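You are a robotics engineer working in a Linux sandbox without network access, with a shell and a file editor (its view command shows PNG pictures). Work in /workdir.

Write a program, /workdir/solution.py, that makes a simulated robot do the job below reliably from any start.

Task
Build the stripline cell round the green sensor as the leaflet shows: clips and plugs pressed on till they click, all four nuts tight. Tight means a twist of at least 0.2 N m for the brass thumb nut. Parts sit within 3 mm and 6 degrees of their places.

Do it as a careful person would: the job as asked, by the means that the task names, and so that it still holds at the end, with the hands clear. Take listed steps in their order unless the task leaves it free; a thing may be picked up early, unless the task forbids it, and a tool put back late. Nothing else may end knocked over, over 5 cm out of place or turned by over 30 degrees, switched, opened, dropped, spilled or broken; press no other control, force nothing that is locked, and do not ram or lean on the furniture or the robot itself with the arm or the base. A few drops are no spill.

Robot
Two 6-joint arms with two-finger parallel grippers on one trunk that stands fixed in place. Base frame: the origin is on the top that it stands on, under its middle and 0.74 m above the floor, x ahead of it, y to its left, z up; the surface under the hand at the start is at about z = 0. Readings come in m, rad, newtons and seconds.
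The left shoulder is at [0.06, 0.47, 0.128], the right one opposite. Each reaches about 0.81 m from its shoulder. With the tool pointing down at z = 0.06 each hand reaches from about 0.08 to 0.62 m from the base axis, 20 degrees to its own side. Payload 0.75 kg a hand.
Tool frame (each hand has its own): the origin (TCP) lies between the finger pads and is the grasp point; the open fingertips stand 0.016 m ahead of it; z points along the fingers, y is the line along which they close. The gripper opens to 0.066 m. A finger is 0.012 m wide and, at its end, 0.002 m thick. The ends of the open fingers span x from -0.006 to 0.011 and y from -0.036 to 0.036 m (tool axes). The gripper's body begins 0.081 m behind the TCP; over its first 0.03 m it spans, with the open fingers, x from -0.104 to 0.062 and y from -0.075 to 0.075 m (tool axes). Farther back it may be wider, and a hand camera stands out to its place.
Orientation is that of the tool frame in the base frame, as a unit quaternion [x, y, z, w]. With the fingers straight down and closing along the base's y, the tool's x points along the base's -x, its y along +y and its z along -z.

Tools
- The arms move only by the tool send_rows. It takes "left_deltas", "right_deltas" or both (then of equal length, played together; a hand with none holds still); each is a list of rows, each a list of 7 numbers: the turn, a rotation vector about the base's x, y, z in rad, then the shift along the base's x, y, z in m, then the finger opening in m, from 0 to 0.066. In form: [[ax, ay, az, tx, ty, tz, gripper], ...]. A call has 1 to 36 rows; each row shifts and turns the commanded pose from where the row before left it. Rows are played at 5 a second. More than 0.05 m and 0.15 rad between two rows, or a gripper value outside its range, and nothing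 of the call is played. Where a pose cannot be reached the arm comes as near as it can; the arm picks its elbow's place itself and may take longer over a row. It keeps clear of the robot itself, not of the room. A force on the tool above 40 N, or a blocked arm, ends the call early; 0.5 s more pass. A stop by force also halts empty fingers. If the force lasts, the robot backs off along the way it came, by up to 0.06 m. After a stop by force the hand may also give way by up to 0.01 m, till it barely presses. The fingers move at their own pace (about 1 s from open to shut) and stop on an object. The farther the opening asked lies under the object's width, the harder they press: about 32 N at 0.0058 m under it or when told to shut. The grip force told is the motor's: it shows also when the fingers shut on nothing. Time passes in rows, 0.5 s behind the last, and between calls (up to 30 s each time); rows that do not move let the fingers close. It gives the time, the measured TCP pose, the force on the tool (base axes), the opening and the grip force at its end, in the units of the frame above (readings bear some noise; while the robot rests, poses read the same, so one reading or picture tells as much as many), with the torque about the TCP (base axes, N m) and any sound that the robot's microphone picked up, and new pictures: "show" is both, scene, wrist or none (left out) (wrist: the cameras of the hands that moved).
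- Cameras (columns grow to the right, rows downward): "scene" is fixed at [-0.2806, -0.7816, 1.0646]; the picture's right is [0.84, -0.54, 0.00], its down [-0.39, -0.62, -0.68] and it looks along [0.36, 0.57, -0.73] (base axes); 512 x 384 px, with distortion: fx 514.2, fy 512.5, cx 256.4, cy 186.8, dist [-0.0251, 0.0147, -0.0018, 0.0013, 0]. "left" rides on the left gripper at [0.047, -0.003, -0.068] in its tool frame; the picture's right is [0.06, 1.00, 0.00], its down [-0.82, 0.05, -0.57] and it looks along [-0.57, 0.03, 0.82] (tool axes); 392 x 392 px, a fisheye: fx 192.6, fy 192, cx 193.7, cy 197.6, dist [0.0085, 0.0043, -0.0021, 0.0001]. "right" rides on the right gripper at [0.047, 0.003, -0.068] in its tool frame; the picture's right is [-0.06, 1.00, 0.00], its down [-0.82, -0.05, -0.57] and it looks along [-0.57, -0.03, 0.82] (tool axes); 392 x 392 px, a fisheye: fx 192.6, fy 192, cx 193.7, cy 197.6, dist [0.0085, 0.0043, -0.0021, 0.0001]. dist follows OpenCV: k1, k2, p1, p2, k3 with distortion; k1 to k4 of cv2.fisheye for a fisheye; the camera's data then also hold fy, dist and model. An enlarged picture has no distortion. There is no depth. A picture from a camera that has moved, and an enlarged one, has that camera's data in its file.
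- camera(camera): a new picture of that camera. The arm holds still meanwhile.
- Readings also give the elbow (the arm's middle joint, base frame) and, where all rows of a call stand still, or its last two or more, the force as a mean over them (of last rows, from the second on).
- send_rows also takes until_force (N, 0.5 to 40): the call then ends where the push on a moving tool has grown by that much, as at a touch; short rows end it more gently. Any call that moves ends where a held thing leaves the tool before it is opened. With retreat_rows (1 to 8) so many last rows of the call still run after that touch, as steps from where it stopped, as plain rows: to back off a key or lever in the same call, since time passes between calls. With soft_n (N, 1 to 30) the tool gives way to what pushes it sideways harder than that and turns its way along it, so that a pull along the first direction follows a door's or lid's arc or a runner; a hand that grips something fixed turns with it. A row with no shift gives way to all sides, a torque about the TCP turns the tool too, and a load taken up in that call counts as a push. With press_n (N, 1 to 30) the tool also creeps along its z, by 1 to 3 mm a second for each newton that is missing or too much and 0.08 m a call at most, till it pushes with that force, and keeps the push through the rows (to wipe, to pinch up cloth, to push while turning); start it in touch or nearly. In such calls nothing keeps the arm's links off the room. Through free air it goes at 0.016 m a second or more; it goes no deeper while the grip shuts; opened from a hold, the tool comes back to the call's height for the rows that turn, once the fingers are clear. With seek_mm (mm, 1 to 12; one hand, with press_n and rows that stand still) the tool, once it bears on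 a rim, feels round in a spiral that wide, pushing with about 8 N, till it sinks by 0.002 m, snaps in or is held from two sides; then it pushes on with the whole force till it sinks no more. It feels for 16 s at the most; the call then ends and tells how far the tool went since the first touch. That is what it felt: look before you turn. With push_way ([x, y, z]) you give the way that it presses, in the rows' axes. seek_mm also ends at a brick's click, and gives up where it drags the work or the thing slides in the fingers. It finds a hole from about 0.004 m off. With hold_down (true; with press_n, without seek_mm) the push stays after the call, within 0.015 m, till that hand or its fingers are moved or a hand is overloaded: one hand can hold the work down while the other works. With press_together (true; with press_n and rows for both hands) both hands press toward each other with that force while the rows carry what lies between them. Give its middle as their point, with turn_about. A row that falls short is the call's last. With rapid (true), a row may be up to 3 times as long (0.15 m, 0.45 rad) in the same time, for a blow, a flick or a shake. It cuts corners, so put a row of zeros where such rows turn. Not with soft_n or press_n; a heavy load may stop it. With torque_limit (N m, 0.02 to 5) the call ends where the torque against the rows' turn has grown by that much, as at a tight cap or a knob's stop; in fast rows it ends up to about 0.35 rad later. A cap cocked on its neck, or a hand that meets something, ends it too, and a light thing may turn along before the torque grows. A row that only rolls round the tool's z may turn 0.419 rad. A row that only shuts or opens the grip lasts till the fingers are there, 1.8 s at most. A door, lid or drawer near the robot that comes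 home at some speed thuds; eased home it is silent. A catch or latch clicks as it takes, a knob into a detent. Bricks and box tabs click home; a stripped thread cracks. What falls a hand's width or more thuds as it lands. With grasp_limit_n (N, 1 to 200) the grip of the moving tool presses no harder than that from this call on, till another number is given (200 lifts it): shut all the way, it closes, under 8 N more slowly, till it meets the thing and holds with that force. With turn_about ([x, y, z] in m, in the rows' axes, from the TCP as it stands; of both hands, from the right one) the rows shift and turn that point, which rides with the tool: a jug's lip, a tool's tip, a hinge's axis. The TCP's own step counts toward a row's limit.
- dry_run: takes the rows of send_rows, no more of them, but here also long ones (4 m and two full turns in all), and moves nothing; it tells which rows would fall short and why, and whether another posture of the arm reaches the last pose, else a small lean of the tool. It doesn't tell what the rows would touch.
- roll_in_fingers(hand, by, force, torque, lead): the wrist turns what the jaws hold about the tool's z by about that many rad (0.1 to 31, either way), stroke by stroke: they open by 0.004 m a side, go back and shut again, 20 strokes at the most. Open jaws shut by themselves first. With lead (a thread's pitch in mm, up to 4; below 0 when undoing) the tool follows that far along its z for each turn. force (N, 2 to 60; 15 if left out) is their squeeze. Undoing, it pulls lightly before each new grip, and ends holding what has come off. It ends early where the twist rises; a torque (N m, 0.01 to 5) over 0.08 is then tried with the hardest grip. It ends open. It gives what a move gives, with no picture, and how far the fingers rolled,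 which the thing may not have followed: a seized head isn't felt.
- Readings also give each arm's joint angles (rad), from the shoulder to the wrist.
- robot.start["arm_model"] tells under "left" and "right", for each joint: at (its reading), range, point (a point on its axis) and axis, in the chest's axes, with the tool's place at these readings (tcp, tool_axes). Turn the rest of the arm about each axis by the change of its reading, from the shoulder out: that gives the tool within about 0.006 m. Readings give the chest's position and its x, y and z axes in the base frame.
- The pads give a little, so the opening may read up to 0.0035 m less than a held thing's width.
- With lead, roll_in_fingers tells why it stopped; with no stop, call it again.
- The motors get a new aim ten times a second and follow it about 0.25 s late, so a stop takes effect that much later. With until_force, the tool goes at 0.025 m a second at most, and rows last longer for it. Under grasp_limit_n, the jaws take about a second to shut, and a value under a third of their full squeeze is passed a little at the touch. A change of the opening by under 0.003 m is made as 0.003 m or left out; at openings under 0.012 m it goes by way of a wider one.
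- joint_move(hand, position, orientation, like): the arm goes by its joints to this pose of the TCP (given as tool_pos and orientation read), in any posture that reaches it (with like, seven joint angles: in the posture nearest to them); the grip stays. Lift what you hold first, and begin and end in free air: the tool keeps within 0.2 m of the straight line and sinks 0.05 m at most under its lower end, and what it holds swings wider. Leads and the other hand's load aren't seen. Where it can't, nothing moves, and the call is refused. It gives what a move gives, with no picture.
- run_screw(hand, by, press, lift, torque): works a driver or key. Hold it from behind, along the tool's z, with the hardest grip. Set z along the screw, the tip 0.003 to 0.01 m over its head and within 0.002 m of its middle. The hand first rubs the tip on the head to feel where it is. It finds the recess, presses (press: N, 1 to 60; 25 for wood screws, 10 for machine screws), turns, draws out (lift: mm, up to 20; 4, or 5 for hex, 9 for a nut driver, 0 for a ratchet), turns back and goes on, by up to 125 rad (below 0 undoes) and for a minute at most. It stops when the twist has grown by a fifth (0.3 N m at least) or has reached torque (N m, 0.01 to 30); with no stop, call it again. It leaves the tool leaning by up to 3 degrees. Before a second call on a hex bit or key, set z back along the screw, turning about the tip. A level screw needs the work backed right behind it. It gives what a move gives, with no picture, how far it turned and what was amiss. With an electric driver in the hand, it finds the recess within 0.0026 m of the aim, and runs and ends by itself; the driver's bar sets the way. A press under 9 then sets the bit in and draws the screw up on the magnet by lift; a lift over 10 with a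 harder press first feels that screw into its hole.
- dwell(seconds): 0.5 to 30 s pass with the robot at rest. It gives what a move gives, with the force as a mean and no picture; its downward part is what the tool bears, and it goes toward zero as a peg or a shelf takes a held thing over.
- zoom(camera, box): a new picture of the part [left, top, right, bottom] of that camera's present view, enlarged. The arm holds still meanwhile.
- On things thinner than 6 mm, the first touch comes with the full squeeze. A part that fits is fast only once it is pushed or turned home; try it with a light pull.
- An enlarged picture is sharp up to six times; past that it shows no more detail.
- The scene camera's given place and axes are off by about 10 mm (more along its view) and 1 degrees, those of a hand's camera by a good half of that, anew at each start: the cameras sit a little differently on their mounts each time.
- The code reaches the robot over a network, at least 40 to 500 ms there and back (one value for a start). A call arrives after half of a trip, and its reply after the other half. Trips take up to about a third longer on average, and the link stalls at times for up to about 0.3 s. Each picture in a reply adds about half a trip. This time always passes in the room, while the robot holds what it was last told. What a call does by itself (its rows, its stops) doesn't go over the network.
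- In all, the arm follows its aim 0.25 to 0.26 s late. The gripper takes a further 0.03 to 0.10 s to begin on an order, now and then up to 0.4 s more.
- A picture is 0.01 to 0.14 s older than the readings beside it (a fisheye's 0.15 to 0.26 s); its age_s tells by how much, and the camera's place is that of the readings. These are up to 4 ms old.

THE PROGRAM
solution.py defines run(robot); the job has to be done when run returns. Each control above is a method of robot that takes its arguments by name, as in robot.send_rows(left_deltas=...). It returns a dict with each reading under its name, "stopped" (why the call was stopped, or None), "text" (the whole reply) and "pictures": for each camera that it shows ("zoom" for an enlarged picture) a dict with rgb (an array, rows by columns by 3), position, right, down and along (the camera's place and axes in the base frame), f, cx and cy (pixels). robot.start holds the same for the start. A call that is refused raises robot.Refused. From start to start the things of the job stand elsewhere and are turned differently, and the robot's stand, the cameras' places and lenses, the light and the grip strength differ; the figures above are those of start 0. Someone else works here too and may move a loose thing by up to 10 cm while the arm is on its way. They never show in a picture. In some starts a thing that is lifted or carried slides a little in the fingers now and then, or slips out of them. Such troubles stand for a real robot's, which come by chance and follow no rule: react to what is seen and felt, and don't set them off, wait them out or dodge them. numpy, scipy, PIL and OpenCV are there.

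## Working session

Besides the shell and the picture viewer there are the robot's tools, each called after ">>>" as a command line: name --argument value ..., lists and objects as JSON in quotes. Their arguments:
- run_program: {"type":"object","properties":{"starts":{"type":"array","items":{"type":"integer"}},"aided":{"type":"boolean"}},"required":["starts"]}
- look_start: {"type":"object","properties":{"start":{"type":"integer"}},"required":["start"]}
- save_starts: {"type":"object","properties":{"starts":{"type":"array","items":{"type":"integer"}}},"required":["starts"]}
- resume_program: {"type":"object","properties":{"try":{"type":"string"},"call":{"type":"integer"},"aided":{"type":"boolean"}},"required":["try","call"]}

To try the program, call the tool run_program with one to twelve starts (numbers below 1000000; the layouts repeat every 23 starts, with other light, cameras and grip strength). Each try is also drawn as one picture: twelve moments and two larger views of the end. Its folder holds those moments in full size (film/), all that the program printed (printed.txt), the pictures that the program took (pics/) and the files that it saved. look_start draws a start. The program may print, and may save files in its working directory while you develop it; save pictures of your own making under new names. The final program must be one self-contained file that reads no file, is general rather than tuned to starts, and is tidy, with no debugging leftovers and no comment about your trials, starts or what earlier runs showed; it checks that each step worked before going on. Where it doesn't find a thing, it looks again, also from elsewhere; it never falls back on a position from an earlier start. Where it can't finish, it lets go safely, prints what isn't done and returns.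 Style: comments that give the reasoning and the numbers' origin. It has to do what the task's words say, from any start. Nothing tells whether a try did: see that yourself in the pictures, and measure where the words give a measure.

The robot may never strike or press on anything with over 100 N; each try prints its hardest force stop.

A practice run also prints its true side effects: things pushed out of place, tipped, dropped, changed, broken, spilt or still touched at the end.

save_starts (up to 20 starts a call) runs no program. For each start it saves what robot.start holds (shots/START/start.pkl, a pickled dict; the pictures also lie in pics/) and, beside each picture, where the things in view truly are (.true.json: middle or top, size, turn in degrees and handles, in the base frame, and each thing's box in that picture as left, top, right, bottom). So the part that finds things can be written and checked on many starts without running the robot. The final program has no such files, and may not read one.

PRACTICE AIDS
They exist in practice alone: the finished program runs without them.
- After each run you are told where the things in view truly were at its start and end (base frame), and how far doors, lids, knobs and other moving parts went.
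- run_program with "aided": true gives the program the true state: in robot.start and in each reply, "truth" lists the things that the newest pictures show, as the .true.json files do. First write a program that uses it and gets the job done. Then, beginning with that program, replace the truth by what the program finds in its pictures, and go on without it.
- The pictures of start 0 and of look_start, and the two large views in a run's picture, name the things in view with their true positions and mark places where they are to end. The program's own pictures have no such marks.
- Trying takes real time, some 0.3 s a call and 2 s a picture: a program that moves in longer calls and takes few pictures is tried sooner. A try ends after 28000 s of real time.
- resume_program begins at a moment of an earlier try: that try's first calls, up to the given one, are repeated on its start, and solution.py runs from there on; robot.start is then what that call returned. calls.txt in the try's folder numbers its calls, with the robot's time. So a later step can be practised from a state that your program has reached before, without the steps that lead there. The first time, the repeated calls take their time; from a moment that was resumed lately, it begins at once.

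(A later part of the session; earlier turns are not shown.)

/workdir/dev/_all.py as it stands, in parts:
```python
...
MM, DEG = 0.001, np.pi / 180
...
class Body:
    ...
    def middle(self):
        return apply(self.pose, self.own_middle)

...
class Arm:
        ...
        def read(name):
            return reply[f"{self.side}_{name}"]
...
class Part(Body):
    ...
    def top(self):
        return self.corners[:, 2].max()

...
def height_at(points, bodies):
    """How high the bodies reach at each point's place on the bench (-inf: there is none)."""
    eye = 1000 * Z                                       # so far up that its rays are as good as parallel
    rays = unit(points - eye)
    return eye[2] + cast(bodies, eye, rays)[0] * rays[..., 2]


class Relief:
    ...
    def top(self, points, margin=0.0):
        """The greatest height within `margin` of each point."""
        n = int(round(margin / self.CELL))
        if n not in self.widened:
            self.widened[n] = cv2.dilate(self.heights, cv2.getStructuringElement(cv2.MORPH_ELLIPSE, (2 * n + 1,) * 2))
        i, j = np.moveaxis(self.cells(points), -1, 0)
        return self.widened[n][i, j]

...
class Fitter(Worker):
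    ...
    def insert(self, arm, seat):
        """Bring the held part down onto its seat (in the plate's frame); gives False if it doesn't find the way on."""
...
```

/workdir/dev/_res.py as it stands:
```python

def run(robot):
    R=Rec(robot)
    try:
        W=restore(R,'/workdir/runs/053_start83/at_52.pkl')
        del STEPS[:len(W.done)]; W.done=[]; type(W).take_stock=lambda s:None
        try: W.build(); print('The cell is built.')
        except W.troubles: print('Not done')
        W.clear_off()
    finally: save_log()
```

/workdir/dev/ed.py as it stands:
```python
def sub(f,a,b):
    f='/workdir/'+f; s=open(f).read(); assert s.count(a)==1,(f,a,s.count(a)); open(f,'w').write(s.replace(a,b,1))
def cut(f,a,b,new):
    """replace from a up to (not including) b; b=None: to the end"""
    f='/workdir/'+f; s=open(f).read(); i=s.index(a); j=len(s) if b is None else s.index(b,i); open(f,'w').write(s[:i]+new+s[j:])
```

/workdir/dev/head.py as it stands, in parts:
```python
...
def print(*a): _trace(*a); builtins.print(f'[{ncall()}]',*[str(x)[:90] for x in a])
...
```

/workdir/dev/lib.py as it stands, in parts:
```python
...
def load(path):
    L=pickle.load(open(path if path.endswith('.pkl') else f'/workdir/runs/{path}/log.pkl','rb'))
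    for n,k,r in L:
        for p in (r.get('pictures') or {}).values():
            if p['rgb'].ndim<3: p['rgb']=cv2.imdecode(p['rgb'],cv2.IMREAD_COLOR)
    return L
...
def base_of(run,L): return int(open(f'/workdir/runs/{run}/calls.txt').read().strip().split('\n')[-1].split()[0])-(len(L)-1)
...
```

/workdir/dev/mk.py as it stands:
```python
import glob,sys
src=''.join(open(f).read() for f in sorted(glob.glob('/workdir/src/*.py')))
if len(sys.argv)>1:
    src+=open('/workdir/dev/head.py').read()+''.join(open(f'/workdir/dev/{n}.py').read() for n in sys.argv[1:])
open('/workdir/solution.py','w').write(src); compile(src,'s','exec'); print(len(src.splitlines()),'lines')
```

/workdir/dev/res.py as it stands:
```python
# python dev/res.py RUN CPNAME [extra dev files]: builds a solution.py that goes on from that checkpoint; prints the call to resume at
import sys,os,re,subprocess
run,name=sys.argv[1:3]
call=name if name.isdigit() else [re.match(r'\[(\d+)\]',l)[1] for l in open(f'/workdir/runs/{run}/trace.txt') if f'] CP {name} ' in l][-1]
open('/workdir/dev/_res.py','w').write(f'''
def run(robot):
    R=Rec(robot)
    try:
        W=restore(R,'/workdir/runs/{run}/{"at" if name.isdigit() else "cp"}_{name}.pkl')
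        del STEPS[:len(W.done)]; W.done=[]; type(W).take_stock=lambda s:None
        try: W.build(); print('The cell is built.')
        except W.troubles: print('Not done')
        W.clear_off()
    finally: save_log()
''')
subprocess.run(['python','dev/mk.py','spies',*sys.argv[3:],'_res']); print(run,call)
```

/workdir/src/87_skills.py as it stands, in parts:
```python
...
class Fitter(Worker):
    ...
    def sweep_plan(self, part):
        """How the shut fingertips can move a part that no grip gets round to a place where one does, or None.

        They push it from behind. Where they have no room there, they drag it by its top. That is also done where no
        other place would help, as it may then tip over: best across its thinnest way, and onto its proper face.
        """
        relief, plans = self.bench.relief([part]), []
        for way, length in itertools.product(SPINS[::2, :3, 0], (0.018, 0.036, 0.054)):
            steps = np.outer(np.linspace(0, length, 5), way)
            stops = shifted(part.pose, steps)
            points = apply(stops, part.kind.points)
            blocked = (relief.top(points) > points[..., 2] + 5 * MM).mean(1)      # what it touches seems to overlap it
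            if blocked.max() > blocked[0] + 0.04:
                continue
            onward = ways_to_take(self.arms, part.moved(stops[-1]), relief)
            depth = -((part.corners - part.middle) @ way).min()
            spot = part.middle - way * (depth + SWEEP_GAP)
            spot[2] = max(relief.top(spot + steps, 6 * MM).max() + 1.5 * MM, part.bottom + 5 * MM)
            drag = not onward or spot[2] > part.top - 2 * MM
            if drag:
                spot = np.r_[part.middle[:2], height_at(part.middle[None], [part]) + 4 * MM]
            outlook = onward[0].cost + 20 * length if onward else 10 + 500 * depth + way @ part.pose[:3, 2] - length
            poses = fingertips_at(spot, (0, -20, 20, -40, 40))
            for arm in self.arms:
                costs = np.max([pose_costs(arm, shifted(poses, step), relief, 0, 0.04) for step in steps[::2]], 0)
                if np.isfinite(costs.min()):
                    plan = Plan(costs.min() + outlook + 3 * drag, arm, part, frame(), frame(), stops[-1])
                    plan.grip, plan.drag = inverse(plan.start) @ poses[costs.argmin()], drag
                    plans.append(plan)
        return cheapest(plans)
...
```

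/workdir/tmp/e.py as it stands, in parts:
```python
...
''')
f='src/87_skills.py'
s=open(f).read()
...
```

>>> resume_program --try "053_start83" --call 52

```text
start 83: the program ran to its end; ended at 643 s after 221 calls; force stops 0; side effects: none; picture: runs/054_start83/film.png
truly, at the start (base frame, m): pillar middle [0.333, 0.243, 0.044], turned -179.0 degrees; pillar middle [0.334, 0.191, 0.044], turned -179.0 degrees; pillar middle [0.281, 0.242, 0.044], turned -179.0 degrees; pillar middle [0.282, 0.19, 0.044], turned -179.0 degrees; white insulator middle [0.227, 0.32, 0.017], turned -43.0 degrees; white insulator middle [0.166, 0.116, 0.017], turned 111.0 degrees; green sensor middle [0.041, -0.122, 0.009], turned -94.0 degrees; copper strip middle [0.498, 0.124, 0.013], turned -96.0 degrees; cell roof middle [0.479, -0.14, 0.026], turned -99.0 degrees; brass thumb nut middle [0.162, -0.014, 0.009], turned -86.0 degrees; brass thumb nut middle [0.51, -0.351, 0.009], turned -60.0 degrees; brass thumb nut middle [0.396, -0.348, 0.009], turned 29.0 degrees; brass thumb nut middle [0.156, -0.373, 0.009], turned 80.0 degrees; contact clip middle [0.184, 0.204, 0.016], turned -104.0 degrees; contact clip middle [0.409, 0.271, 0.008], turned 53.0 degrees; blue attenuator middle [0.215, -0.369, 0.009], turned -179.0 degrees
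truly, at the end (base frame, m): pillar middle [0.333, 0.243, 0.044], turned -179.0 degrees; pillar middle [0.334, 0.191, 0.044], turned -179.0 degrees; pillar middle [0.281, 0.242, 0.044], turned -179.0 degrees; pillar middle [0.282, 0.19, 0.044], turned -179.0 degrees; white insulator middle [0.227, 0.32, 0.017], turned -43.0 degrees; white insulator middle [0.166, 0.116, 0.017], turned 111.0 degrees; green sensor middle [0.285, -0.02, 0.021], turned -90.0 degrees; copper strip middle [0.498, 0.124, 0.013], turned -96.0 degrees; cell roof middle [0.479, -0.14, 0.026], turned -99.0 degrees; brass thumb nut middle [0.162, -0.014, 0.009], turned -86.0 degrees; brass thumb nut middle [0.51, -0.351, 0.009], turned -60.0 degrees; brass thumb nut middle [0.396, -0.348, 0.009], turned 29.0 degrees; brass thumb nut middle [0.156, -0.373, 0.009], turned 80.0 degrees; contact clip middle [0.184, 0.204, 0.016], turned -104.0 degrees; contact clip middle [0.409, 0.271, 0.008], turned 53.0 degrees; blue attenuator middle [0.215, -0.369, 0.009], turned -179.0 degrees
[74] Trouble: the sensor lay where it couldn't be taken
[98] Trouble: the sensor lay where it couldn't be taken
[121] Trouble: the sensor lay where it couldn't be taken
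[144] Trouble: the sensor lay where it couldn't be taken
[169] Trouble: the sensor lay where it couldn't be taken
[192] Trouble: the sensor lay where it couldn't be taken
[272] The cell is built.
```

```bash
cd /workdir && grep -E "hunt|sweep|take|held|bear|seen" runs/054_start83/trace.txt | grep -v "seen" | cut -c1-140; python - <<'E'
import sys; sys.path.insert(0,'/workdir/dev')
from lib import *
np.set_printoptions(precision=1,suppress=True,linewidth=200)
L=load('054_start83'); b=base_of('054_start83',L)
for i in range(66,76):
    n,k,r=L[i-b]
    if 'right_tool_pos' in r: print(i,n,len(k.get('right_deltas',[])),np.array(r['right_tool_pos'])/MM,r['right_wrist_force'])
E
```

```text
[63] hunt sensor [([0.031, -0.126, 0.017], 'L', 0.74)]
[74] sweep sensor r [0.031, -0.126, 0.018] [54.  0.] 18.01 0 [ 0.1  0.4 -4.3]
Trouble: the sensor lay where it couldn't be taken
[86] hunt sensor [([0.081, -0.123, 0.018], 'L', 0.75)]
[98] sweep sensor r [0.081, -0.123, 0.018] [54.  0.] 18.07 0 [ 1.4  0.2 -4.9]
Trouble: the sensor lay where it couldn't be taken
[110] hunt sensor [([0.131, -0.123, 0.017], 'L', 0.75)]
[121] sweep sensor r [0.132, -0.124, 0.018] [54.  0.] 18.1 0 [ 0.  -0.1 -4.5]
Trouble: the sensor lay where it couldn't be taken
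[133] hunt sensor [([0.185, -0.12, 0.017], 'L', 0.73)]
[144] sweep sensor r [0.185, -0.121, 0.019] [-54.   0.] 18.17 0 [ 0.6  0.5 -4.2]
Trouble: the sensor lay where it couldn't be taken
[156] hunt sensor [([0.133, -0.121, 0.018], 'L', 0.71)]
[169] sweep sensor r [0.133, -0.121, 0.018] [54.  0.] 18.02 0 [ 1.2 -0.1 -3.8]
Trouble: the sensor lay where it couldn't be taken
[181] hunt sensor [([0.187, -0.121, 0.018], 'L', 0.75)]
[192] sweep sensor r [0.187, -0.12, 0.019] [-54.   0.] 18.15 0 [ 0.7 -0.4 -4.4]
Trouble: the sensor lay where it couldn't be taken
[204] hunt sensor [([0.176, -0.119, 0.009], 'I', 0.77)]
[207] take sensor r to [ 0.14 -0.15] 22.97 41 50 [0.176, -0.12, 0.008]
[218]   held [ 1.6  0.2  0.  -1.8] [0.66, 0.67, 0.68, 0.68] w 34.8
[227] take sensor r to [ 0.14 -0.08] 3.09 40 50 [0.14, -0.165, 0.027]
[238]   held [ 0.7  0.1 -0.4  0.1] [0.67, 0.67, 0.52, 0.67] w 34.8
[247] take sensor r direct 0.32 0 0 [0.14, -0.078, 0.009]
[257]   held [-0.5  0.2  0.1  0.2] [0.69, 0.69, 0.7, 0.69] w 34.8
[263]     bear 7 [0.9 0.7 0. ] [1.8 0.3 0.4] [-11.6 -12.8  11.6]
[264]     bear 7 [-1.6 -0.2 -0. ] [ 0.2 -0.   0.4] [9.8 6.7 9.3]
[265]     bear 7 [ 0.1  0.6 -0.1] [0.3 0.3 0.4] [ -6.5 -21.   11.1]
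[266]     bear 7 [-0.  -1.3  0. ] [ 0.3 -0.9  0.4] [ 4.6 16.5  7.2]
[267]     bear 7 [-0.1  0.4 -0.1] [ 0.1 -0.5  0.3] [ -2.1 -12.2  10.8]
67 send_rows 1 [  34.5 -132.6   96.1] [0.8, 2.7, 2.6]
68 send_rows 2 [  34.2 -133.9   94.1] [1.2, 8.1, -0.5]
69 send_rows 5 [  34.5 -134.9   53.7] [-0.4, 0.9, 3.5]
70 send_rows 3 [  34.  -132.8   51.4] [0.3, -2.7, 13.5]
71 send_rows 36 [  62.6 -129.9   51.6] [-3.9, 3.9, 7.4]
72 send_rows 22 [  83.6 -131.1   51.6] [-1.6, 4.5, 4.0]
73 send_rows 2 [  83.3 -131.5   51.7] [1.1, 1.6, -1.7]
74 send_rows 3 [  81.6 -130.7   93.9] [0.1, 0.4, -4.3]
75 send_rows 2 [  81.6 -130.5   94.1] [1.0, 3.9, -1.3]
```

```bash
cd /workdir && cat > /tmp/e4.py <<'E'
import sys; sys.path.insert(0,'dev')
from ed import *
f='src/87_skills.py'
sub(f,'''                spot = np.r_[part.middle[:2], height_at(part.middle[None], [part]) + 4 * MM]
''','''                spot = part.middle + way * (0 if onward else depth - 3 * MM)
                spot[2] = max(height_at(spot[None], [part])[0], part.middle[2]) + 4 * MM
''')
sub(f,'''        They push it from behind. Where they have no room there, they drag it by its top. That is also done where no
        other place would help, as it may then tip over: best across its thinnest way, and onto its proper face.
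''','''        They push it from behind, or drag it by its top where they have no room there. Where no other place would help,
        they drag it by its front edge to tip it over: best across its thinnest way, and onto its proper face.
''')
E
python /tmp/e4.py; python dev/res.py 053_start83 52 short1
```

```text
2619 lines
053_start83 52
```

>>> resume_program --try "053_start83" --call 52

```text
start 83: the program ran to its end; ended at 296 s after 65 calls; force stops 0; side effects: none; picture: runs/055_start83/film.png
truly, at the start (base frame, m): pillar middle [0.333, 0.243, 0.044], turned -179.0 degrees; pillar middle [0.334, 0.191, 0.044], turned -179.0 degrees; pillar middle [0.281, 0.242, 0.044], turned -179.0 degrees; pillar middle [0.282, 0.19, 0.044], turned -179.0 degrees; white insulator middle [0.227, 0.32, 0.017], turned -43.0 degrees; white insulator middle [0.166, 0.116, 0.017], turned 111.0 degrees; green sensor middle [0.041, -0.122, 0.009], turned -94.0 degrees; copper strip middle [0.498, 0.124, 0.013], turned -96.0 degrees; cell roof middle [0.479, -0.14, 0.026], turned -99.0 degrees; brass thumb nut middle [0.162, -0.014, 0.009], turned -86.0 degrees; brass thumb nut middle [0.51, -0.351, 0.009], turned -60.0 degrees; brass thumb nut middle [0.396, -0.348, 0.009], turned 29.0 degrees; brass thumb nut middle [0.156, -0.373, 0.009], turned 80.0 degrees; contact clip middle [0.184, 0.204, 0.016], turned -104.0 degrees; contact clip middle [0.409, 0.271, 0.008], turned 53.0 degrees; blue attenuator middle [0.215, -0.369, 0.009], turned -179.0 degrees
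truly, at the end (base frame, m): pillar middle [0.333, 0.243, 0.044], turned -179.0 degrees; pillar middle [0.334, 0.191, 0.044], turned -179.0 degrees; pillar middle [0.281, 0.242, 0.044], turned -179.0 degrees; pillar middle [0.282, 0.19, 0.044], turned -179.0 degrees; white insulator middle [0.227, 0.32, 0.017], turned -43.0 degrees; white insulator middle [0.166, 0.116, 0.017], turned 111.0 degrees; green sensor middle [0.285, -0.021, 0.021], turned 90.0 degrees; copper strip middle [0.498, 0.124, 0.013], turned -96.0 degrees; cell roof middle [0.479, -0.14, 0.026], turned -99.0 degrees; brass thumb nut middle [0.162, -0.014, 0.009], turned -86.0 degrees; brass thumb nut middle [0.51, -0.351, 0.009], turned -60.0 degrees; brass thumb nut middle [0.396, -0.348, 0.009], turned 29.0 degrees; brass thumb nut middle [0.156, -0.373, 0.009], turned 80.0 degrees; contact clip middle [0.184, 0.204, 0.016], turned -104.0 degrees; contact clip middle [0.409, 0.271, 0.008], turned 53.0 degrees; blue attenuator middle [0.215, -0.369, 0.009], turned -179.0 degrees
[74] Trouble: the sensor lay where it couldn't be taken
[116] The cell is built.
```

```bash
cd /workdir && cat src/10_geom.py src/20_cam.py src/38_view.py; python -m pyflakes --version 2>&1 | head -1
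```

```text
import contextlib
import copy
import functools
import itertools
import re

import numpy as np
import cv2
from scipy import ndimage
from scipy.spatial import ConvexHull
from scipy.spatial.transform import Rotation


# ---------------------------------------------------------------------------------------------
# Poses are 4 x 4 matrices, alone or stacked. Lengths are in metres and angles in radians.

X, Y, Z = np.eye(3)
MM, DEG = 0.001, np.pi / 180
AROUND = np.vstack([np.eye(3), -np.eye(3)])
norm = np.linalg.norm


def unit(v):
    v = np.asarray(v, float)
    return v / np.maximum(norm(v, axis=-1, keepdims=True), 1e-12)


def turn(vector):
    return Rotation.from_rotvec(np.array(vector, float).reshape(-1, 3)).as_matrix().reshape(np.shape(vector) + (3,))


def about(axis, angle):
    return turn(np.multiply.outer(angle, axis))


def frame(R=np.eye(3), p=np.zeros(3)):
    T = np.zeros(np.broadcast_shapes(np.shape(R)[:-2], np.shape(p)[:-1]) + (4, 4))
    T[..., :3, :3], T[..., :3, 3], T[..., 3, 3] = R, p, 1
    return T


def flat(x, y, z=0.0, yaw=0.0):
    return frame(about(Z, yaw), [x, y, z])


def inverse(T):
    back = np.swapaxes(T[..., :3, :3], -1, -2)
    return frame(back, -(back @ T[..., :3, 3:])[..., 0])


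def apply(T, points):
    shift = T[..., None, :3, 3] if T.ndim > 2 else T[:3, 3]
    return np.asarray(points, float) @ np.swapaxes(T[..., :3, :3], -1, -2) + shift


def shifted(T, step):
    return frame(T[..., :3, :3], T[..., :3, 3] + step)


def nudged(T, step):
    """T moved by (shift, rotation vector about its own origin), both in the outer frame's axes."""
    return frame(turn(step[..., 3:]) @ T[..., :3, :3], T[..., :3, 3] + step[..., :3])


def gap(A, B):
    """The step for which nudged(B, step) is A."""
    R = A[..., :3, :3] @ np.swapaxes(B[..., :3, :3], -1, -2)
    return np.concatenate([A[..., :3, 3] - B[..., :3, 3], Rotation.from_matrix(R).as_rotvec()], -1)


def yaw_of(T):
    return np.arctan2(T[1, 0], T[0, 0])


def wrap(angle, period=2 * np.pi):
    return (angle + period / 2) % period - period / 2


def angle_between(a, b):
    return np.arctan2(norm(np.cross(a, b), axis=-1), np.sum(np.multiply(a, b), -1))


def swing(a, b):
    """The shortest rotation that takes direction a to direction b."""
    axis = np.cross(unit(a), unit(b))
    if norm(axis) < 1e-9:
        axis = np.cross(a, [0.6, 0.8, 0.01])
    return about(unit(axis), angle_between(a, b))


def certainty(*sigmas):
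    """Information matrix of independent errors."""
    return np.diag(1 / np.hstack(sigmas) ** 2)


def derivative(function, x, h=1e-6):
    """The function's value at x and its Jacobian there."""
    value = function(x)
    return value, np.stack([(function(x + h * e) - value) / h for e in np.eye(len(x))], -1)


def told_pose(data):
    """Where a picture's data say that its camera was."""
    u, _, vt = np.linalg.svd(np.array([data["right"], data["down"], data["along"]], float).T)
    return frame(u @ vt, data["position"])


class Picture:
    """One picture with its lens. Points are given in the camera's own axes (right, down, along)."""

    def __init__(self, data):
        self.rgb = data["rgb"]
        self.f = np.array([data["f"], data.get("fy", data["f"])], float)
        self.c = np.array([data["cx"], data["cy"]], float)
        self.model = data.get("model")
        self.dist = data.get("dist")
        self.size = np.array(self.rgb.shape[1::-1])
        smooth = cv2.GaussianBlur(self.rgb.astype(np.float32), (0, 0), 0.7)
        self.soft = np.sqrt(smooth + 4)                  # the root evens out the grain of dark and bright things
        # Red and blue against green, and green itself. In logarithms, exposure and colour cast only shift these;
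        # the 12 keeps the grain of black things from counting as colour.
        self.hue = np.log(smooth + 12) @ np.float32([[1, 0, 0], [-1, -1, 1], [0, 1, 0]])

    @property
    def grid(self):
        return np.indices(self.size[::-1])[::-1].transpose(1, 2, 0)

    def _bend(self, t):
        k, t2 = self.dist, t * t
        return 1 + t2 * (k[0] + t2 * (k[1] + t2 * (k[2] + t2 * k[3])))

    def _radial(self, x):
        k1, k2, p1, p2, k3 = self.dist
        a, b = x[..., 0], x[..., 1]
        r2 = np.minimum(a * a + b * b, 2.0)
        g = 1 + r2 * (k1 + r2 * (k2 + r2 * k3))
        return np.stack([a * g + 2 * p1 * a * b + p2 * (r2 + 2 * a * a),
                         b * g + p1 * (r2 + 2 * b * b) + 2 * p2 * a * b], -1)

    def pixel(self, q):
        if self.model == "fisheye":
            r = np.hypot(q[..., 0], q[..., 1]) + 1e-12
            t = np.minimum(np.arctan2(r, q[..., 2]), 1.7)
            x = q[..., :2] * (t * self._bend(t) / r)[..., None]
        else:
            x = q[..., :2] / np.maximum(q[..., 2:], 1e-4)
            if self.model == "radial":
                x = self._radial(x)
        return x * self.f + self.c

    def ray(self, uv):
        x = (np.asarray(uv, float) - self.c) / self.f
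        if self.model == "fisheye":
            bent = norm(x, axis=-1) + 1e-12
            t = bent
            for _ in range(5):
                t = bent / self._bend(t)
            return np.concatenate([x * (np.sin(t) / bent)[..., None], np.cos(t)[..., None]], -1)
        if self.model == "radial":
            seen = x
            for _ in range(5):
                x = x + seen - self._radial(x)
        return unit(np.concatenate([x, np.ones_like(x[..., :1])], -1))

    def shows(self, uv, margin=3):
        inside = np.all((uv >= margin) & (uv <= self.size - 1 - margin), axis=-1)
        if self.model == "fisheye":                      # the corners lie outside the image circle
            inside &= norm(uv - self.c, axis=-1) < 205 - margin
        return inside

    def sample(self, layer, uv):
        uv = np.clip(uv, -10, 2000).astype(np.float32)
        grid = uv.reshape(uv.shape[0], -1, 2)
        out = cv2.remap(layer, grid[..., 0], grid[..., 1], cv2.INTER_LINEAR, borderMode=cv2.BORDER_REPLICATE)
        return out.reshape(uv.shape[:-1] + layer.shape[2:])


class View(Picture):
    """A picture from a hand's camera, with the place of that camera and of the fingers."""

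    def __init__(self, data, arm):
        super().__init__(data)
        self.q, self.tool, self.mount, self.table_hue = arm.q, arm.pose, arm.mount, arm.table_hue
        self.fingers = fingers(round(2 * arm.width / MM) / 2)
        self.masked = None, None

    @property
    def camera(self):
        return self.tool @ self.mount

    @property
    def eye(self):
        return self.camera[:3, 3]

    @property
    def hand(self):
        return Body(self.fingers, self.tool)

    def odds(self):
        """How likely each pixel is to show each material."""
        off = np.stack([np.square((self.hue - self.table_hue - mean) / spread).sum(-1)
                        for mean, spread in zip(HUES, HUE_SPREADS)], -1)
        fit = (1 + off / 8) ** -5                        # long tails, for highlights and shadows
        fit /= fit.sum(-1, keepdims=True)
        return np.dstack([fit, fit[..., [GREY, BLACK, WOOD]].sum(-1)])      # what steel may mirror

    def project(self, points):
        return self.pixel(apply(inverse(self.camera), points))

    def sight(self, uv):
        return self.ray(uv) @ self.camera[:3, :3].T

    def on_level(self, uv, z):
        rays = self.sight(uv)
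        return self.eye + rays * ((z - self.eye[2]) / np.minimum(rays[..., 2:], -1e-3))

    def scale(self, point):
        """Pixels for each metre at this point."""
        return self.f[0] / max(norm(point - self.eye), 0.05)

    def near(self, points):
        """Which points are close enough, and seen steeply enough, for a part there to be made out."""
        return norm(points - self.eye, axis=-1) < min(0.45, 1.8 * self.eye[2])

    def covered(self, bodies, grow=0):
        """The pixels that these bodies or the fingers take up, or that lie outside the lens's circle."""
        coarse = self.grid[::2, ::2] + 0.5
        mask = (cast(bodies + [self.hand], self.eye, self.sight(coarse))[2] >= 0) | ~self.shows(coarse, 0)
        mask = cv2.resize(mask.astype(np.uint8), self.size.tolist(), interpolation=cv2.INTER_NEAREST)
        return cv2.dilate(mask, np.ones((2 * grow + 1,) * 2)) > 0

    def at(self, layer, uv):
        """The layer's values at the nearest pixels."""
        u, v = np.moveaxis(np.clip(np.rint(uv), 0, self.size - 1).astype(int), -1, 0)
        return layer[v, u]

    def clear_of(self, bodies, points):
        """Which of the points are in the picture, with neither these bodies nor the fingers before them."""
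        ahead = points - self.eye
        unhidden = cast(bodies + [self.hand], self.eye, unit(ahead))[0] > norm(ahead, axis=-1) - 0.3 * MM
        return unhidden & self.shows(self.project(points))
python3.13: No module named pyflakes
```

```bash
cd /workdir && cat src/30_solids.py src/50_kin.py src/65_calib.py
```

```text
# Each material's typical look (8-bit RGB), then the mean and spread of its hue less that of the blue bench top.
LOOKS = dict(table=((72, 110, 165), (0.01, -0.01, -0.05), (0.05, 0.05, 0.25)),
             grey=((185, 192, 198), (0.26, -0.28, 0.33), (0.07, 0.09, 0.3)),
             black=((30, 32, 36), (0.22, -0.2, -0.9), (0.1, 0.11, 0.35)),
             wood=((185, 165, 120), (0.4, -0.56, 0.33), (0.04, 0.05, 0.2)),
             brass=((175, 140, 45), (0.46, -0.92, 0.2), (0.07, 0.14, 0.35)),
             copper=((215, 125, 70), (0.7, -0.68, 0), (0.08, 0.12, 0.3)),
             green=((50, 160, 85), (-0.45, -0.72, 0.25), (0.15, 0.12, 0.35)),
             red=((200, 45, 45), (1.27, -0.35, -0.5), (0.25, 0.1, 0.4)),
             blue=((40, 90, 205), (-0.23, 0.26, -0.05), (0.08, 0.07, 0.35)))
MATERIALS = list(LOOKS) + ["steel"]                      # polished steel has no look of its own
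TABLE, GREY, BLACK, WOOD, STEEL = 0, 1, 2, 3, len(LOOKS)
TONES, HUES, HUE_SPREADS = (np.float32(column) for column in zip(*LOOKS.values()))
TONES = np.sqrt(np.vstack([TONES, TONES[GREY]]) + 4)


def spaced(length, step, least=2):
    n = max(least, int(round(length / step)))
    return (np.arange(n) + 0.5) / n


def edge(points, tangent, face, other, eye, bevel=0.0):
    """Rows of (point, tangent, outward direction, point without bevel) along the edge between two faces."""
    outward, shown = unit(face + other), points
    if bevel:
        core = points - bevel * (face + other)
        across = unit(np.cross(tangent, core - eye))
        shown = core + bevel * across * np.sign(np.sum(across * outward, -1, keepdims=True))
    return np.hstack(np.broadcast_arrays(shown, tangent, outward, points))


class Convex:
    """A convex solid, given by its corners. It hides what lies behind it, and shows no edges."""

    def __init__(self, colour, corners):
        self.colour = MATERIALS.index(colour)
        self.corners = np.asarray(corners, float)
        self.planes = np.unique(ConvexHull(self.corners).equations.round(9), axis=0)

    def hit(self, eye, rays):
        """How far along each ray the solid begins (inf for a miss)."""
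        toward = rays @ self.planes[:, :3].T
        toward = np.where(np.abs(toward) < 1e-12, 1e-12, toward)
        t = -(self.planes[:, :3] @ eye + self.planes[:, 3]) / toward
        enter = np.where(toward < 0, t, -np.inf).max(-1)
        leave = np.where(toward > 0, t, np.inf).min(-1)
        return np.where((enter < leave) & (enter > 0), enter, np.inf)

    def edges(self, eye, step):
        return []


class Slab(Convex):
    """A convex outline (counterclockwise) drawn up from z0 to z1."""

    def __init__(self, colour, outline, z0, z1, foot=True, bevel=0.0):
        self.outline, self.z0, self.z1, self.foot, self.bevel = np.asarray(outline, float), z0, z1, foot, bevel
        super().__init__(colour, [[x, y, z] for x, y in self.outline for z in (z0, z1)])

    def edges(self, eye, step):
        found = []
        ring = np.c_[self.outline, np.zeros(len(self.outline))]
        along = unit(np.roll(ring, -1, 0) - ring)
        outward = np.cross(along, Z)
        facing = np.einsum("ij,ij->i", eye - ring, outward) > 0

        def line(a, b, faces, seen):
            if seen[0] ^ seen[1] or (seen[0] and not self.bevel):      # a rounded edge shows only in outline
                length = norm(b - a) - 2 * self.bevel
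                points = a + unit(b - a) * (self.bevel + length * spaced(length, step, 1)[:, None])
                found.append(edge(points, unit(b - a), *faces, eye, self.bevel))
        for i, (a, b) in enumerate(zip(ring, np.roll(ring, -1, 0))):
            line(a + Z * self.z1, b + Z * self.z1, (outward[i], Z), (facing[i], eye[2] > self.z1))
            if self.foot:
                line(a + Z * self.z0, b + Z * self.z0, (outward[i], -Z), (facing[i], eye[2] < self.z0))
            if facing[i] != facing[i - 1] and self.z1 - self.z0 > 2 * step:
                line(a + Z * self.z0, a + Z * self.z1, (outward[i], outward[i - 1]), (True, False))
        return found


def box(colour, x0, x1, y0, y1, z0, z1, **options):
    return Slab(colour, [(x0, y0), (x1, y0), (x1, y1), (x0, y1)], z0, z1, **options)


class Round:
    """An upright cylinder; with z0 equal to z1, a flat disc (a painted ring, the mouth of a hole)."""

    def __init__(self, colour, radius, z0, z1, x=0.0, y=0.0, foot=True, bevel=0.0):
        self.colour = MATERIALS.index(colour)
        self.radius, self.z0, self.z1, self.at = radius, z0, z1, np.array([x, y, 0.0])
        self.foot, self.bevel = foot, bevel
        ring = [(np.cos(a), np.sin(a)) for a in np.arange(12) * np.pi / 6]
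        self.corners = np.array([[x + radius * c, y + radius * s, z] for c, s in ring for z in (z0, z1)])

    def hit(self, eye, rays):
        e = eye - self.at
        a = rays[..., 0] ** 2 + rays[..., 1] ** 2 + 1e-15
        b = rays[..., 0] * e[0] + rays[..., 1] * e[1]
        square = b * b - a * (e[0] ** 2 + e[1] ** 2 - self.radius ** 2)
        root = np.sqrt(np.maximum(square, 0))
        dz = np.where(np.abs(rays[..., 2]) < 1e-12, 1e-12, rays[..., 2])
        t0, t1 = (self.z0 - 2e-5 - e[2]) / dz, (self.z1 + 2e-5 - e[2]) / dz
        enter = np.maximum((-b - root) / a, np.minimum(t0, t1))
        leave = np.minimum((-b + root) / a, np.maximum(t0, t1))
        return np.where((square > 0) & (enter < leave) & (enter > 0), enter, np.inf)

    def edges(self, eye, step):
        e = eye - self.at
        a = 2 * np.pi * spaced(2 * np.pi * self.radius, step, 8)
        out = np.c_[np.cos(a), np.sin(a), 0 * a]
        side_seen = out @ e > self.radius

        def rim(chosen, z, up, bevel=0.0):
            o = out[chosen]
            return edge(self.at + self.radius * o + Z * z, np.cross(Z, o), o, Z * up, eye, bevel)
        if self.z0 == self.z1:
            return [rim(a > 0, self.z0, np.sign(e[2] - self.z0))]
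        top_seen = e[2] > self.z1
        found = [rim(side_seen ^ top_seen if self.bevel else side_seen | top_seen, self.z1, 1, self.bevel)]
        if self.foot:
            found.append(rim(side_seen | (e[2] < self.z0), self.z0, -1))
        far = np.hypot(e[0], e[1])
        if far > 1.2 * self.radius:
            length = self.z1 - self.z0 - self.bevel
            for side in (-1, 1):
                o = about(Z, side * np.arccos(self.radius / far)) @ (e * [1, 1, 0]) / far
                points = self.at + self.radius * o + Z * (self.z0 + length * spaced(length, step)[:, None])
                found.append(edge(points, Z, o, o, eye))
        return found


class Body:
    """Solids that share a pose."""

    def __init__(self, solids, pose):
        self.solids, self.pose = solids, pose
        self.own_corners = np.vstack([solid.corners for solid in solids])
        self.own_middle = (self.own_corners.min(0) + self.own_corners.max(0)) / 2
        self.radius = 1.04 * norm(self.own_corners - self.own_middle, axis=1).max()

    @property
    def at(self):
        return self.pose[:3, 3]

    @property
    def middle(self):
        return apply(self.pose, self.own_middle)

    @property
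    def corners(self):
        return apply(self.pose, self.own_corners)

    def moved(self, pose):
        twin = copy.copy(self)
        twin.pose = pose
        return twin

    def edges(self, eye, step):
        """Edge samples in the outer frame: points, tangents, outward directions, and the sharp edges' points."""
        own = apply(inverse(self.pose), eye)
        rows = np.vstack([row for solid in self.solids for row in solid.edges(own, step)])
        R = self.pose[:3, :3]
        return apply(self.pose, rows[:, :3]), rows[:, 3:6] @ R.T, rows[:, 6:9] @ R.T, apply(self.pose, rows[:, 9:])


def cast(bodies, eye, rays):
    """Distance, material and index of the body that each ray meets first (-1: none)."""
    depth = np.full(rays.shape[:-1], np.inf)
    material = np.zeros(rays.shape[:-1], int)
    which = np.full(rays.shape[:-1], -1)
    for i, body in enumerate(bodies):
        toward = body.middle - eye
        spare = toward @ toward - body.radius ** 2
        near = rays @ toward > (np.sqrt(spare) if spare > 0 else -np.inf)
        if near.any():
            own_eye, own_rays = apply(inverse(body.pose), eye), rays[near] @ body.pose[:3, :3]
            hits = np.array([solid.hit(own_eye, own_rays) for solid in body.solids])
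            first = hits.min(0) < depth[near]
            near[near] = first
            depth[near], which[near] = hits.min(0)[first], i
            material[near] = np.array([solid.colour for solid in body.solids])[hits.argmin(0)[first]]
    return depth, material, which


# ---------------------------------------------------------------------------------------------
# Kinematics

JOINTS = [0, 1, 3, 4, 5, 6]                              # the third of the seven readings is no joint


class Chain:
    """The arm as its motors know it: waist, shoulder, elbow, and a wrist whose three axes meet."""

    def __init__(self, model, chest):
        shoulder, elbow, wrist = np.array(model["point"])[[1, 3, 5]]
        self.shoulder = shoulder + chest
        self.lengths = norm(elbow - shoulder), norm(wrist - elbow), norm(model["tcp"] - wrist)
        self.limits = np.array(model["range"])[JOINTS]
        sense = model["axis"][0][2]                      # the left arm is the right one's mirror image
        self.senses = np.array([sense, 1, 1, sense, 1, sense])
        outward = about(Z, sense * model["at"][0]) @ X
        self.bend = np.arctan2((elbow - shoulder) @ outward, (elbow - shoulder)[2]) - model["at"][1]

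    def links(self, q):
        """Elbow, wrist and tool pose."""
        a = np.moveaxis(q * self.senses, -1, 0)
        waist = about(Z, a[0])
        elbow = self.shoulder + self.lengths[0] * (waist @ about(Y, a[1] + self.bend))[..., 2]
        forearm = waist @ about(Y, a[1] + a[2])
        wrist = elbow + self.lengths[1] * forearm[..., 2]
        R = forearm @ about(Z, a[3]) @ about(Y, a[4]) @ about(Z, a[5])
        return elbow, wrist, frame(R, wrist + self.lengths[2] * R[..., 2])

    def pose(self, q):
        return self.links(q)[2]

    def levers(self, q):
        """How far out the tool is from each of the joints that bear its weight: shoulder, elbow and wrist."""
        pitches = np.stack([q[..., 1] + self.bend, q[..., 1] + q[..., 2], q[..., 1] + q[..., 2] + q[..., 4]], -1)
        return np.cumsum((np.sin(pitches) * self.lengths)[..., ::-1], -1)[..., ::-1] @ np.eye(6)[[1, 2, 4]]

    def solve(self, T):
        """Joint angles with the elbow up and the wrist bent down. Out of reach, the elbow is straight."""
        upper, fore, hand = self.lengths
        d = T[..., :3, 3] - hand * T[..., :3, 2] - self.shoulder
        waist, out, far = np.arctan2(d[..., 1], d[..., 0]), np.hypot(d[..., 0], d[..., 1]), norm(d, axis=-1)
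        first = np.arctan2(out, d[..., 2]) - np.arccos(np.clip((upper**2 + far**2 - fore**2) / (2 * upper * far), -1, 1))
        second = np.arctan2(out - upper * np.sin(first), d[..., 2] - upper * np.cos(first))
        W = np.swapaxes(about(Z, waist) @ about(Y, second), -1, -2) @ T[..., :3, :3]
        return self.senses * np.stack([waist, first - self.bend, second - first + self.bend,
                                       np.arctan2(W[..., 1, 2], W[..., 0, 2]), np.arccos(np.clip(W[..., 2, 2], -1, 1)),
                                       np.arctan2(W[..., 2, 1], -W[..., 2, 0])], -1)

    def room(self, q):
        """How far the joints are from their ends, a stretched elbow or a straight wrist (rad; below 0: beyond)."""
        ends = np.minimum(q - self.limits[:, 0], self.limits[:, 1] - q).min(-1) - 0.03
        return np.min([ends, q[..., 2] - self.bend - 0.3, q[..., 4] - 0.3, 2.0 - np.abs(q[..., 3])], 0)

    def refine(self, q, spread, read):
        """Joint angles that are known to within `spread`, refined by a tool pose that was read to 0.1 mm."""
        misses = gap(self.pose(q + 1e-5 * np.eye(7, 6, -1)), read) / np.repeat([0.08 * MM, 0.0008], 3)
        J = (misses[1:] - misses[0]).T / 1e-5
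        return q - np.linalg.solve(J.T @ J + np.eye(6) / spread**2, J.T @ misses[0])


class Bent:
    """The arm as it truly is: the chain with its errors, which are learnt from views of the base plate."""
    # Standard deviations: joint zeros; the base's shift and tilt; joint scales; sag of the shoulder,
    # elbow and wrist for each metre of lever; the hand's shift and turn on the wrist.
    SIGMAS = np.r_[0.03, 0.02, 0.02, 0.07, 0.05, 0.03, [3 * MM] * 3, 0.01, 0.01, 0.001,
                   [0.005] * 5, 0.01, 0.01, 0.02, 0.7 * MM, 0.7 * MM, 1.5 * MM, 0.003, 0.003, 0.001]
    MIDDLE = np.array([1.0, 0.4, 1.2, 0.0, 1.5])        # a posture over the bench

    def __init__(self, chain, errors=np.zeros(len(SIGMAS))):
        self.chain, self.errors = chain, errors
        self.base = nudged(frame(p=chain.shoulder), errors[6:12]) @ frame(p=-chain.shoulder)
        self.hand = nudged(frame(), errors[20:26])

    def _slip(self, q):
        e = self.errors
        slip = np.zeros_like(q) + e[:6]
        slip[..., :5] += e[12:17] * (q[..., :5] - self.MIDDLE)
        return slip + self.chain.levers(q) * (e[17:20] @ np.eye(6)[[1, 2, 4]])

    def pose(self, q):
        return self.base @ self.chain.pose(q + self._slip(q)) @ self.hand

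    def solve(self, T):
        true = self.chain.solve(inverse(self.base) @ T @ inverse(self.hand))
        return true - self._slip(true - self._slip(true))


# ---------------------------------------------------------------------------------------------
# Calibration: the camera against the fingers, and the arm against the base plate

# Edges of a finger that always stand against the bench (mm, tool axes, y from the pad): its tip, the back
# of its pad and its outer front. Each has the number of samples and the side on which the finger lies.
FINGER_EDGES = [((4.9, 0, 16), (0.5, 0, 16), 5, 1), ((-3.2, 0.5, 10.7), (-25.5, 6.7, -50), 20, 1),
                ((8.8, 2.3, 14.5), (16.6, 19.8, -25), 16, -1)]


def fit_mount(picture, told, width):
    """The camera's true pose in the tool frame, from where the open fingers lie in its picture."""
    points, along, sides = [], [], []
    for s in (1, -1):
        for a, b, n, side in FINGER_EDGES:
            points += list((np.linspace(a, b, n) * MM + Y * width / 2) * [1, s, 1])
            along += [unit(np.subtract(b, a)) * [1, s, 1]] * n
            sides += [s * side] * n
    points, along, sides = np.array(points), np.array(along), np.array(sides)
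    grey = picture.soft.mean(2)

    def outline(step):
        into = inverse(nudged(told, step))
        uv = picture.pixel(apply(into, points))
        tangent = unit(picture.pixel(apply(into, points + 1e-4 * along)) - uv)
        return uv, tangent[:, ::-1] * [-1, 1] * sides[:, None]

    def profiles(step, offsets):
        uv, normal = outline(step)
        return picture.sample(grey, uv[:, None] + offsets[:, None] * normal[:, None])

    # The mount may be 11 mm off, many pixels, so it is first sought on a grid.
    grid = np.mgrid[-12:12.1:1.5, -9:9.1:1.5, -15:15.1:3].reshape(3, -1).T * MM
    step = max((np.r_[shift, 0, 0, 0] for shift in grid),
               key=lambda s: np.clip(np.diff(profiles(s, np.array([-2.5, 2.5]))), -2, 2).sum())
    prior = certainty([5 * MM] * 3, [0.005] * 3)
    for reach in (8, 6, 4, 3, 2, 2):
        offsets = np.arange(-reach - 2, reach + 2.1, 0.5)
        levels = profiles(step, offsets)
        rise = np.gradient(levels, axis=1)
        best = 4 + (rise[:, 4:-4] * (levels[:, :-8] < 9)).argmax(1)   # 9: the root of a black finger's level
        before, peak, after = (rise[np.arange(len(best)), best + k] for k in (-1, 0, 1))
        found = offsets[best] + 0.25 * np.clip((before - after) / np.minimum(before - 2 * peak + after, -1e-9), -2, 2)
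        uv, normal = outline(step)
        _, J = derivative(lambda s: np.sum(outline(s)[0] * normal, 1), step)
        weight = ((peak > 0.15) & picture.shows(uv, 5)) / (1 + (found / (0.2 * reach)) ** 2) / 0.5
        step = step + np.linalg.solve(prior + J.T @ (J * weight[:, None]), J.T @ (weight * found) - prior @ step)
    return nudged(told, step)


def fit_camera(view, targets, others, prior, reach):
    """Move the view to where the targets' edges, up to `reach` px off, fit; gives what they tell of it, and their trust."""
    guess = view.camera
    for spreads in narrowing(reach):
        trace = Trace(view, targets, others, 2 * spreads[0] + 1)
        step, info, trust = solve_edges([trace], [-trace.jacobian(view.eye)], prior, gap(view.camera, guess), spreads)
        view.tool = nudged(view.camera, step) @ inverse(view.mount)
    return info - prior, trust.sum() / (len(trust) + 10)


def rings(view, colour):
    """Pixels of what may be the ring round a jack: spots of its colour with grey plate on all sides."""
    seen = ~view.covered([])
    count, labels, stats, _ = cv2.connectedComponentsWithStats(np.uint8(seen & (view.odds[..., MATERIALS.index(colour)] > 0.5)))
    spots = []
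    for i in np.flatnonzero((stats[:, cv2.CC_STAT_AREA] > 20) & (stats[:, cv2.CC_STAT_AREA] < 3000)):
        blob = np.uint8(labels == i)
        around = seen & (cv2.dilate(blob, np.ones((9, 9))) > cv2.dilate(blob, np.ones((5, 5))))
        if around.any() and view.odds[around, GREY].mean() > 0.5:
            spots.append(stats[i, :2] + (stats[i, 2:4] - 1) / 2)
    return spots


def sight_plate(view, cell, others):
    """The camera's pose as seen from the plate, with its information; None unless the cell, plate first, fits well."""
    tools, plate = [view.tool], cell[0]
    for pair in itertools.product(rings(view, "red"), rings(view, "blue")):
        # The rings' known distance gives the camera's height, and their places its shift and turn.
        red, blue = view.on_level(np.array(pair), PLATE_TOP)
        scale = 2 * JACK_Y * MM / norm(blue - red)
        if 0.8 < scale < 1.25:
            seen = frame(about(Z, np.arctan2(red[0] - blue[0], blue[1] - red[1])),
                         view.eye + scale * ((red + blue) / 2 - view.eye))
            tools.append(plate.pose @ inverse(seen) @ view.tool)
    best, best_trust = None, 0.55
    for tool in tools[::-1]:
        trial = copy.copy(view)
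        trial.tool = tool
        info, trust = fit_camera(trial, cell, others, certainty([0.02] * 3, [0.1] * 3), 8)
        if trust > best_trust:
            best, best_trust = (trial.camera, info), trust
        if trust > 0.68:
            break
    return best


class Calibration:
    """All sightings of the plate so far, and the arms' errors and the plate's pose that explain them best."""
    SCATTER = np.diag(np.r_[[0.3 * MM] * 3, [0.0015] * 3] ** 2)      # what the arm model leaves unexplained

    def __init__(self, arms, plate):
        self.arms, self.plate, self.sightings = arms, plate, {arm: [] for arm in arms}

    def add(self, arm, q, camera, info):
        spread = np.linalg.inv(info + certainty([0.05] * 3, [0.3] * 3)) + self.SCATTER
        self.sightings[arm].append((q, inverse(self.plate.pose) @ camera, np.linalg.cholesky(np.linalg.inv(spread)).T))

    def solve(self, free_plate=False):
        n = len(Bent.SIGMAS)
        x = np.concatenate([self.plate.at[:2], [yaw_of(self.plate.pose)]] + [arm.bent.errors for arm in self.arms])
        prior = certainty([1.0 if free_plate else 1e-7] * 3, *[Bent.SIGMAS] * len(self.arms))
        mean = np.r_[x[:3], np.zeros(len(x) - 3)]
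        for _ in range(4 if free_plate else 1):
            info, pull = prior.copy(), prior @ (mean - x)
            for k, arm in enumerate(self.arms):
                if not self.sightings[arm]:
                    continue
                q, seen, whiten = map(np.array, zip(*self.sightings[arm]))

                def misses(v):
                    miss = gap(Bent(arm.chain, v[3:]).pose(q) @ arm.mount, flat(v[0], v[1], PLATE_TOP, v[2]) @ seen)
                    return (whiten @ miss[..., None])[..., 0]
                own = np.r_[0:3, 3 + k * n:3 + (k + 1) * n]
                miss, J = derivative(misses, x[own])
                # A view that is far off the others (over 4 sigma in all) counts for less.
                weight = 1 / np.maximum(1, norm(miss, axis=1) / 4) if not free_plate or _ > 1 else np.ones(len(miss))
                info[np.ix_(own, own)] += np.einsum("v,vij,vik->jk", weight, J, J)
                pull[own] -= np.einsum("v,vij,vi->j", weight, J, miss)
                arm.misses = norm(miss, axis=1)
            x = x + np.linalg.solve(info, pull)
        self.plate.pose = flat(x[0], x[1], PLATE_TOP, x[2])
        for k, arm in enumerate(self.arms):
            arm.bent = Bent(arm.chain, x[3 + k * n:3 + (k + 1) * n])
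```

```bash
cd /workdir && cat > dev/lint.py <<'E'
import ast,re,glob,collections,tokenize,io
src=''.join(open(f).read() for f in sorted(glob.glob('/workdir/src/*.py'))); T=ast.parse(src); lines=src.split('\n')
use=collections.Counter(); 
for n in ast.walk(T):
    if isinstance(n,ast.Name) and isinstance(n.ctx,ast.Load): use[n.id]+=1
    if isinstance(n,ast.Attribute) and isinstance(n.ctx,ast.Load): use[n.attr]+=1
for n in ast.walk(T):
    if isinstance(n,(ast.FunctionDef,ast.ClassDef)) and not use[n.name] and not n.name.startswith('__'): print('unused def',n.name)
    if isinstance(n,ast.Attribute) and isinstance(n.ctx,ast.Store) and not use[n.attr]: print('unused attr',n.attr,n.lineno)
    if isinstance(n,ast.Name) and isinstance(n.ctx,ast.Store) and not use[n.id] and n.id!='_': print('unused name',n.id,n.lineno)
    if isinstance(n,ast.FunctionDef):
        loads={x.id for x in ast.walk(n) if isinstance(x,ast.Name) and isinstance(x.ctx,ast.Load)}
        for x in ast.walk(n):
            if isinstance(x,ast.Name) and isinstance(x.ctx,ast.Store) and x.id not in loads and x.id!='_': print('unused local',n.name,x.id)
        for a in n.args.args:
            if a.arg not in loads and a.arg!='self': print('unused arg',n.name,a.arg)
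print('long',collections.Counter(len(l)//5*5 for l in lines if len(l)>120))
E
python dev/lint.py
```

```text
unused def wrap
unused local rings count
unused def run
unused arg edges eye
unused arg edges step
unused attr whole 593
long Counter({120: 30, 125: 6, 130: 2})
```

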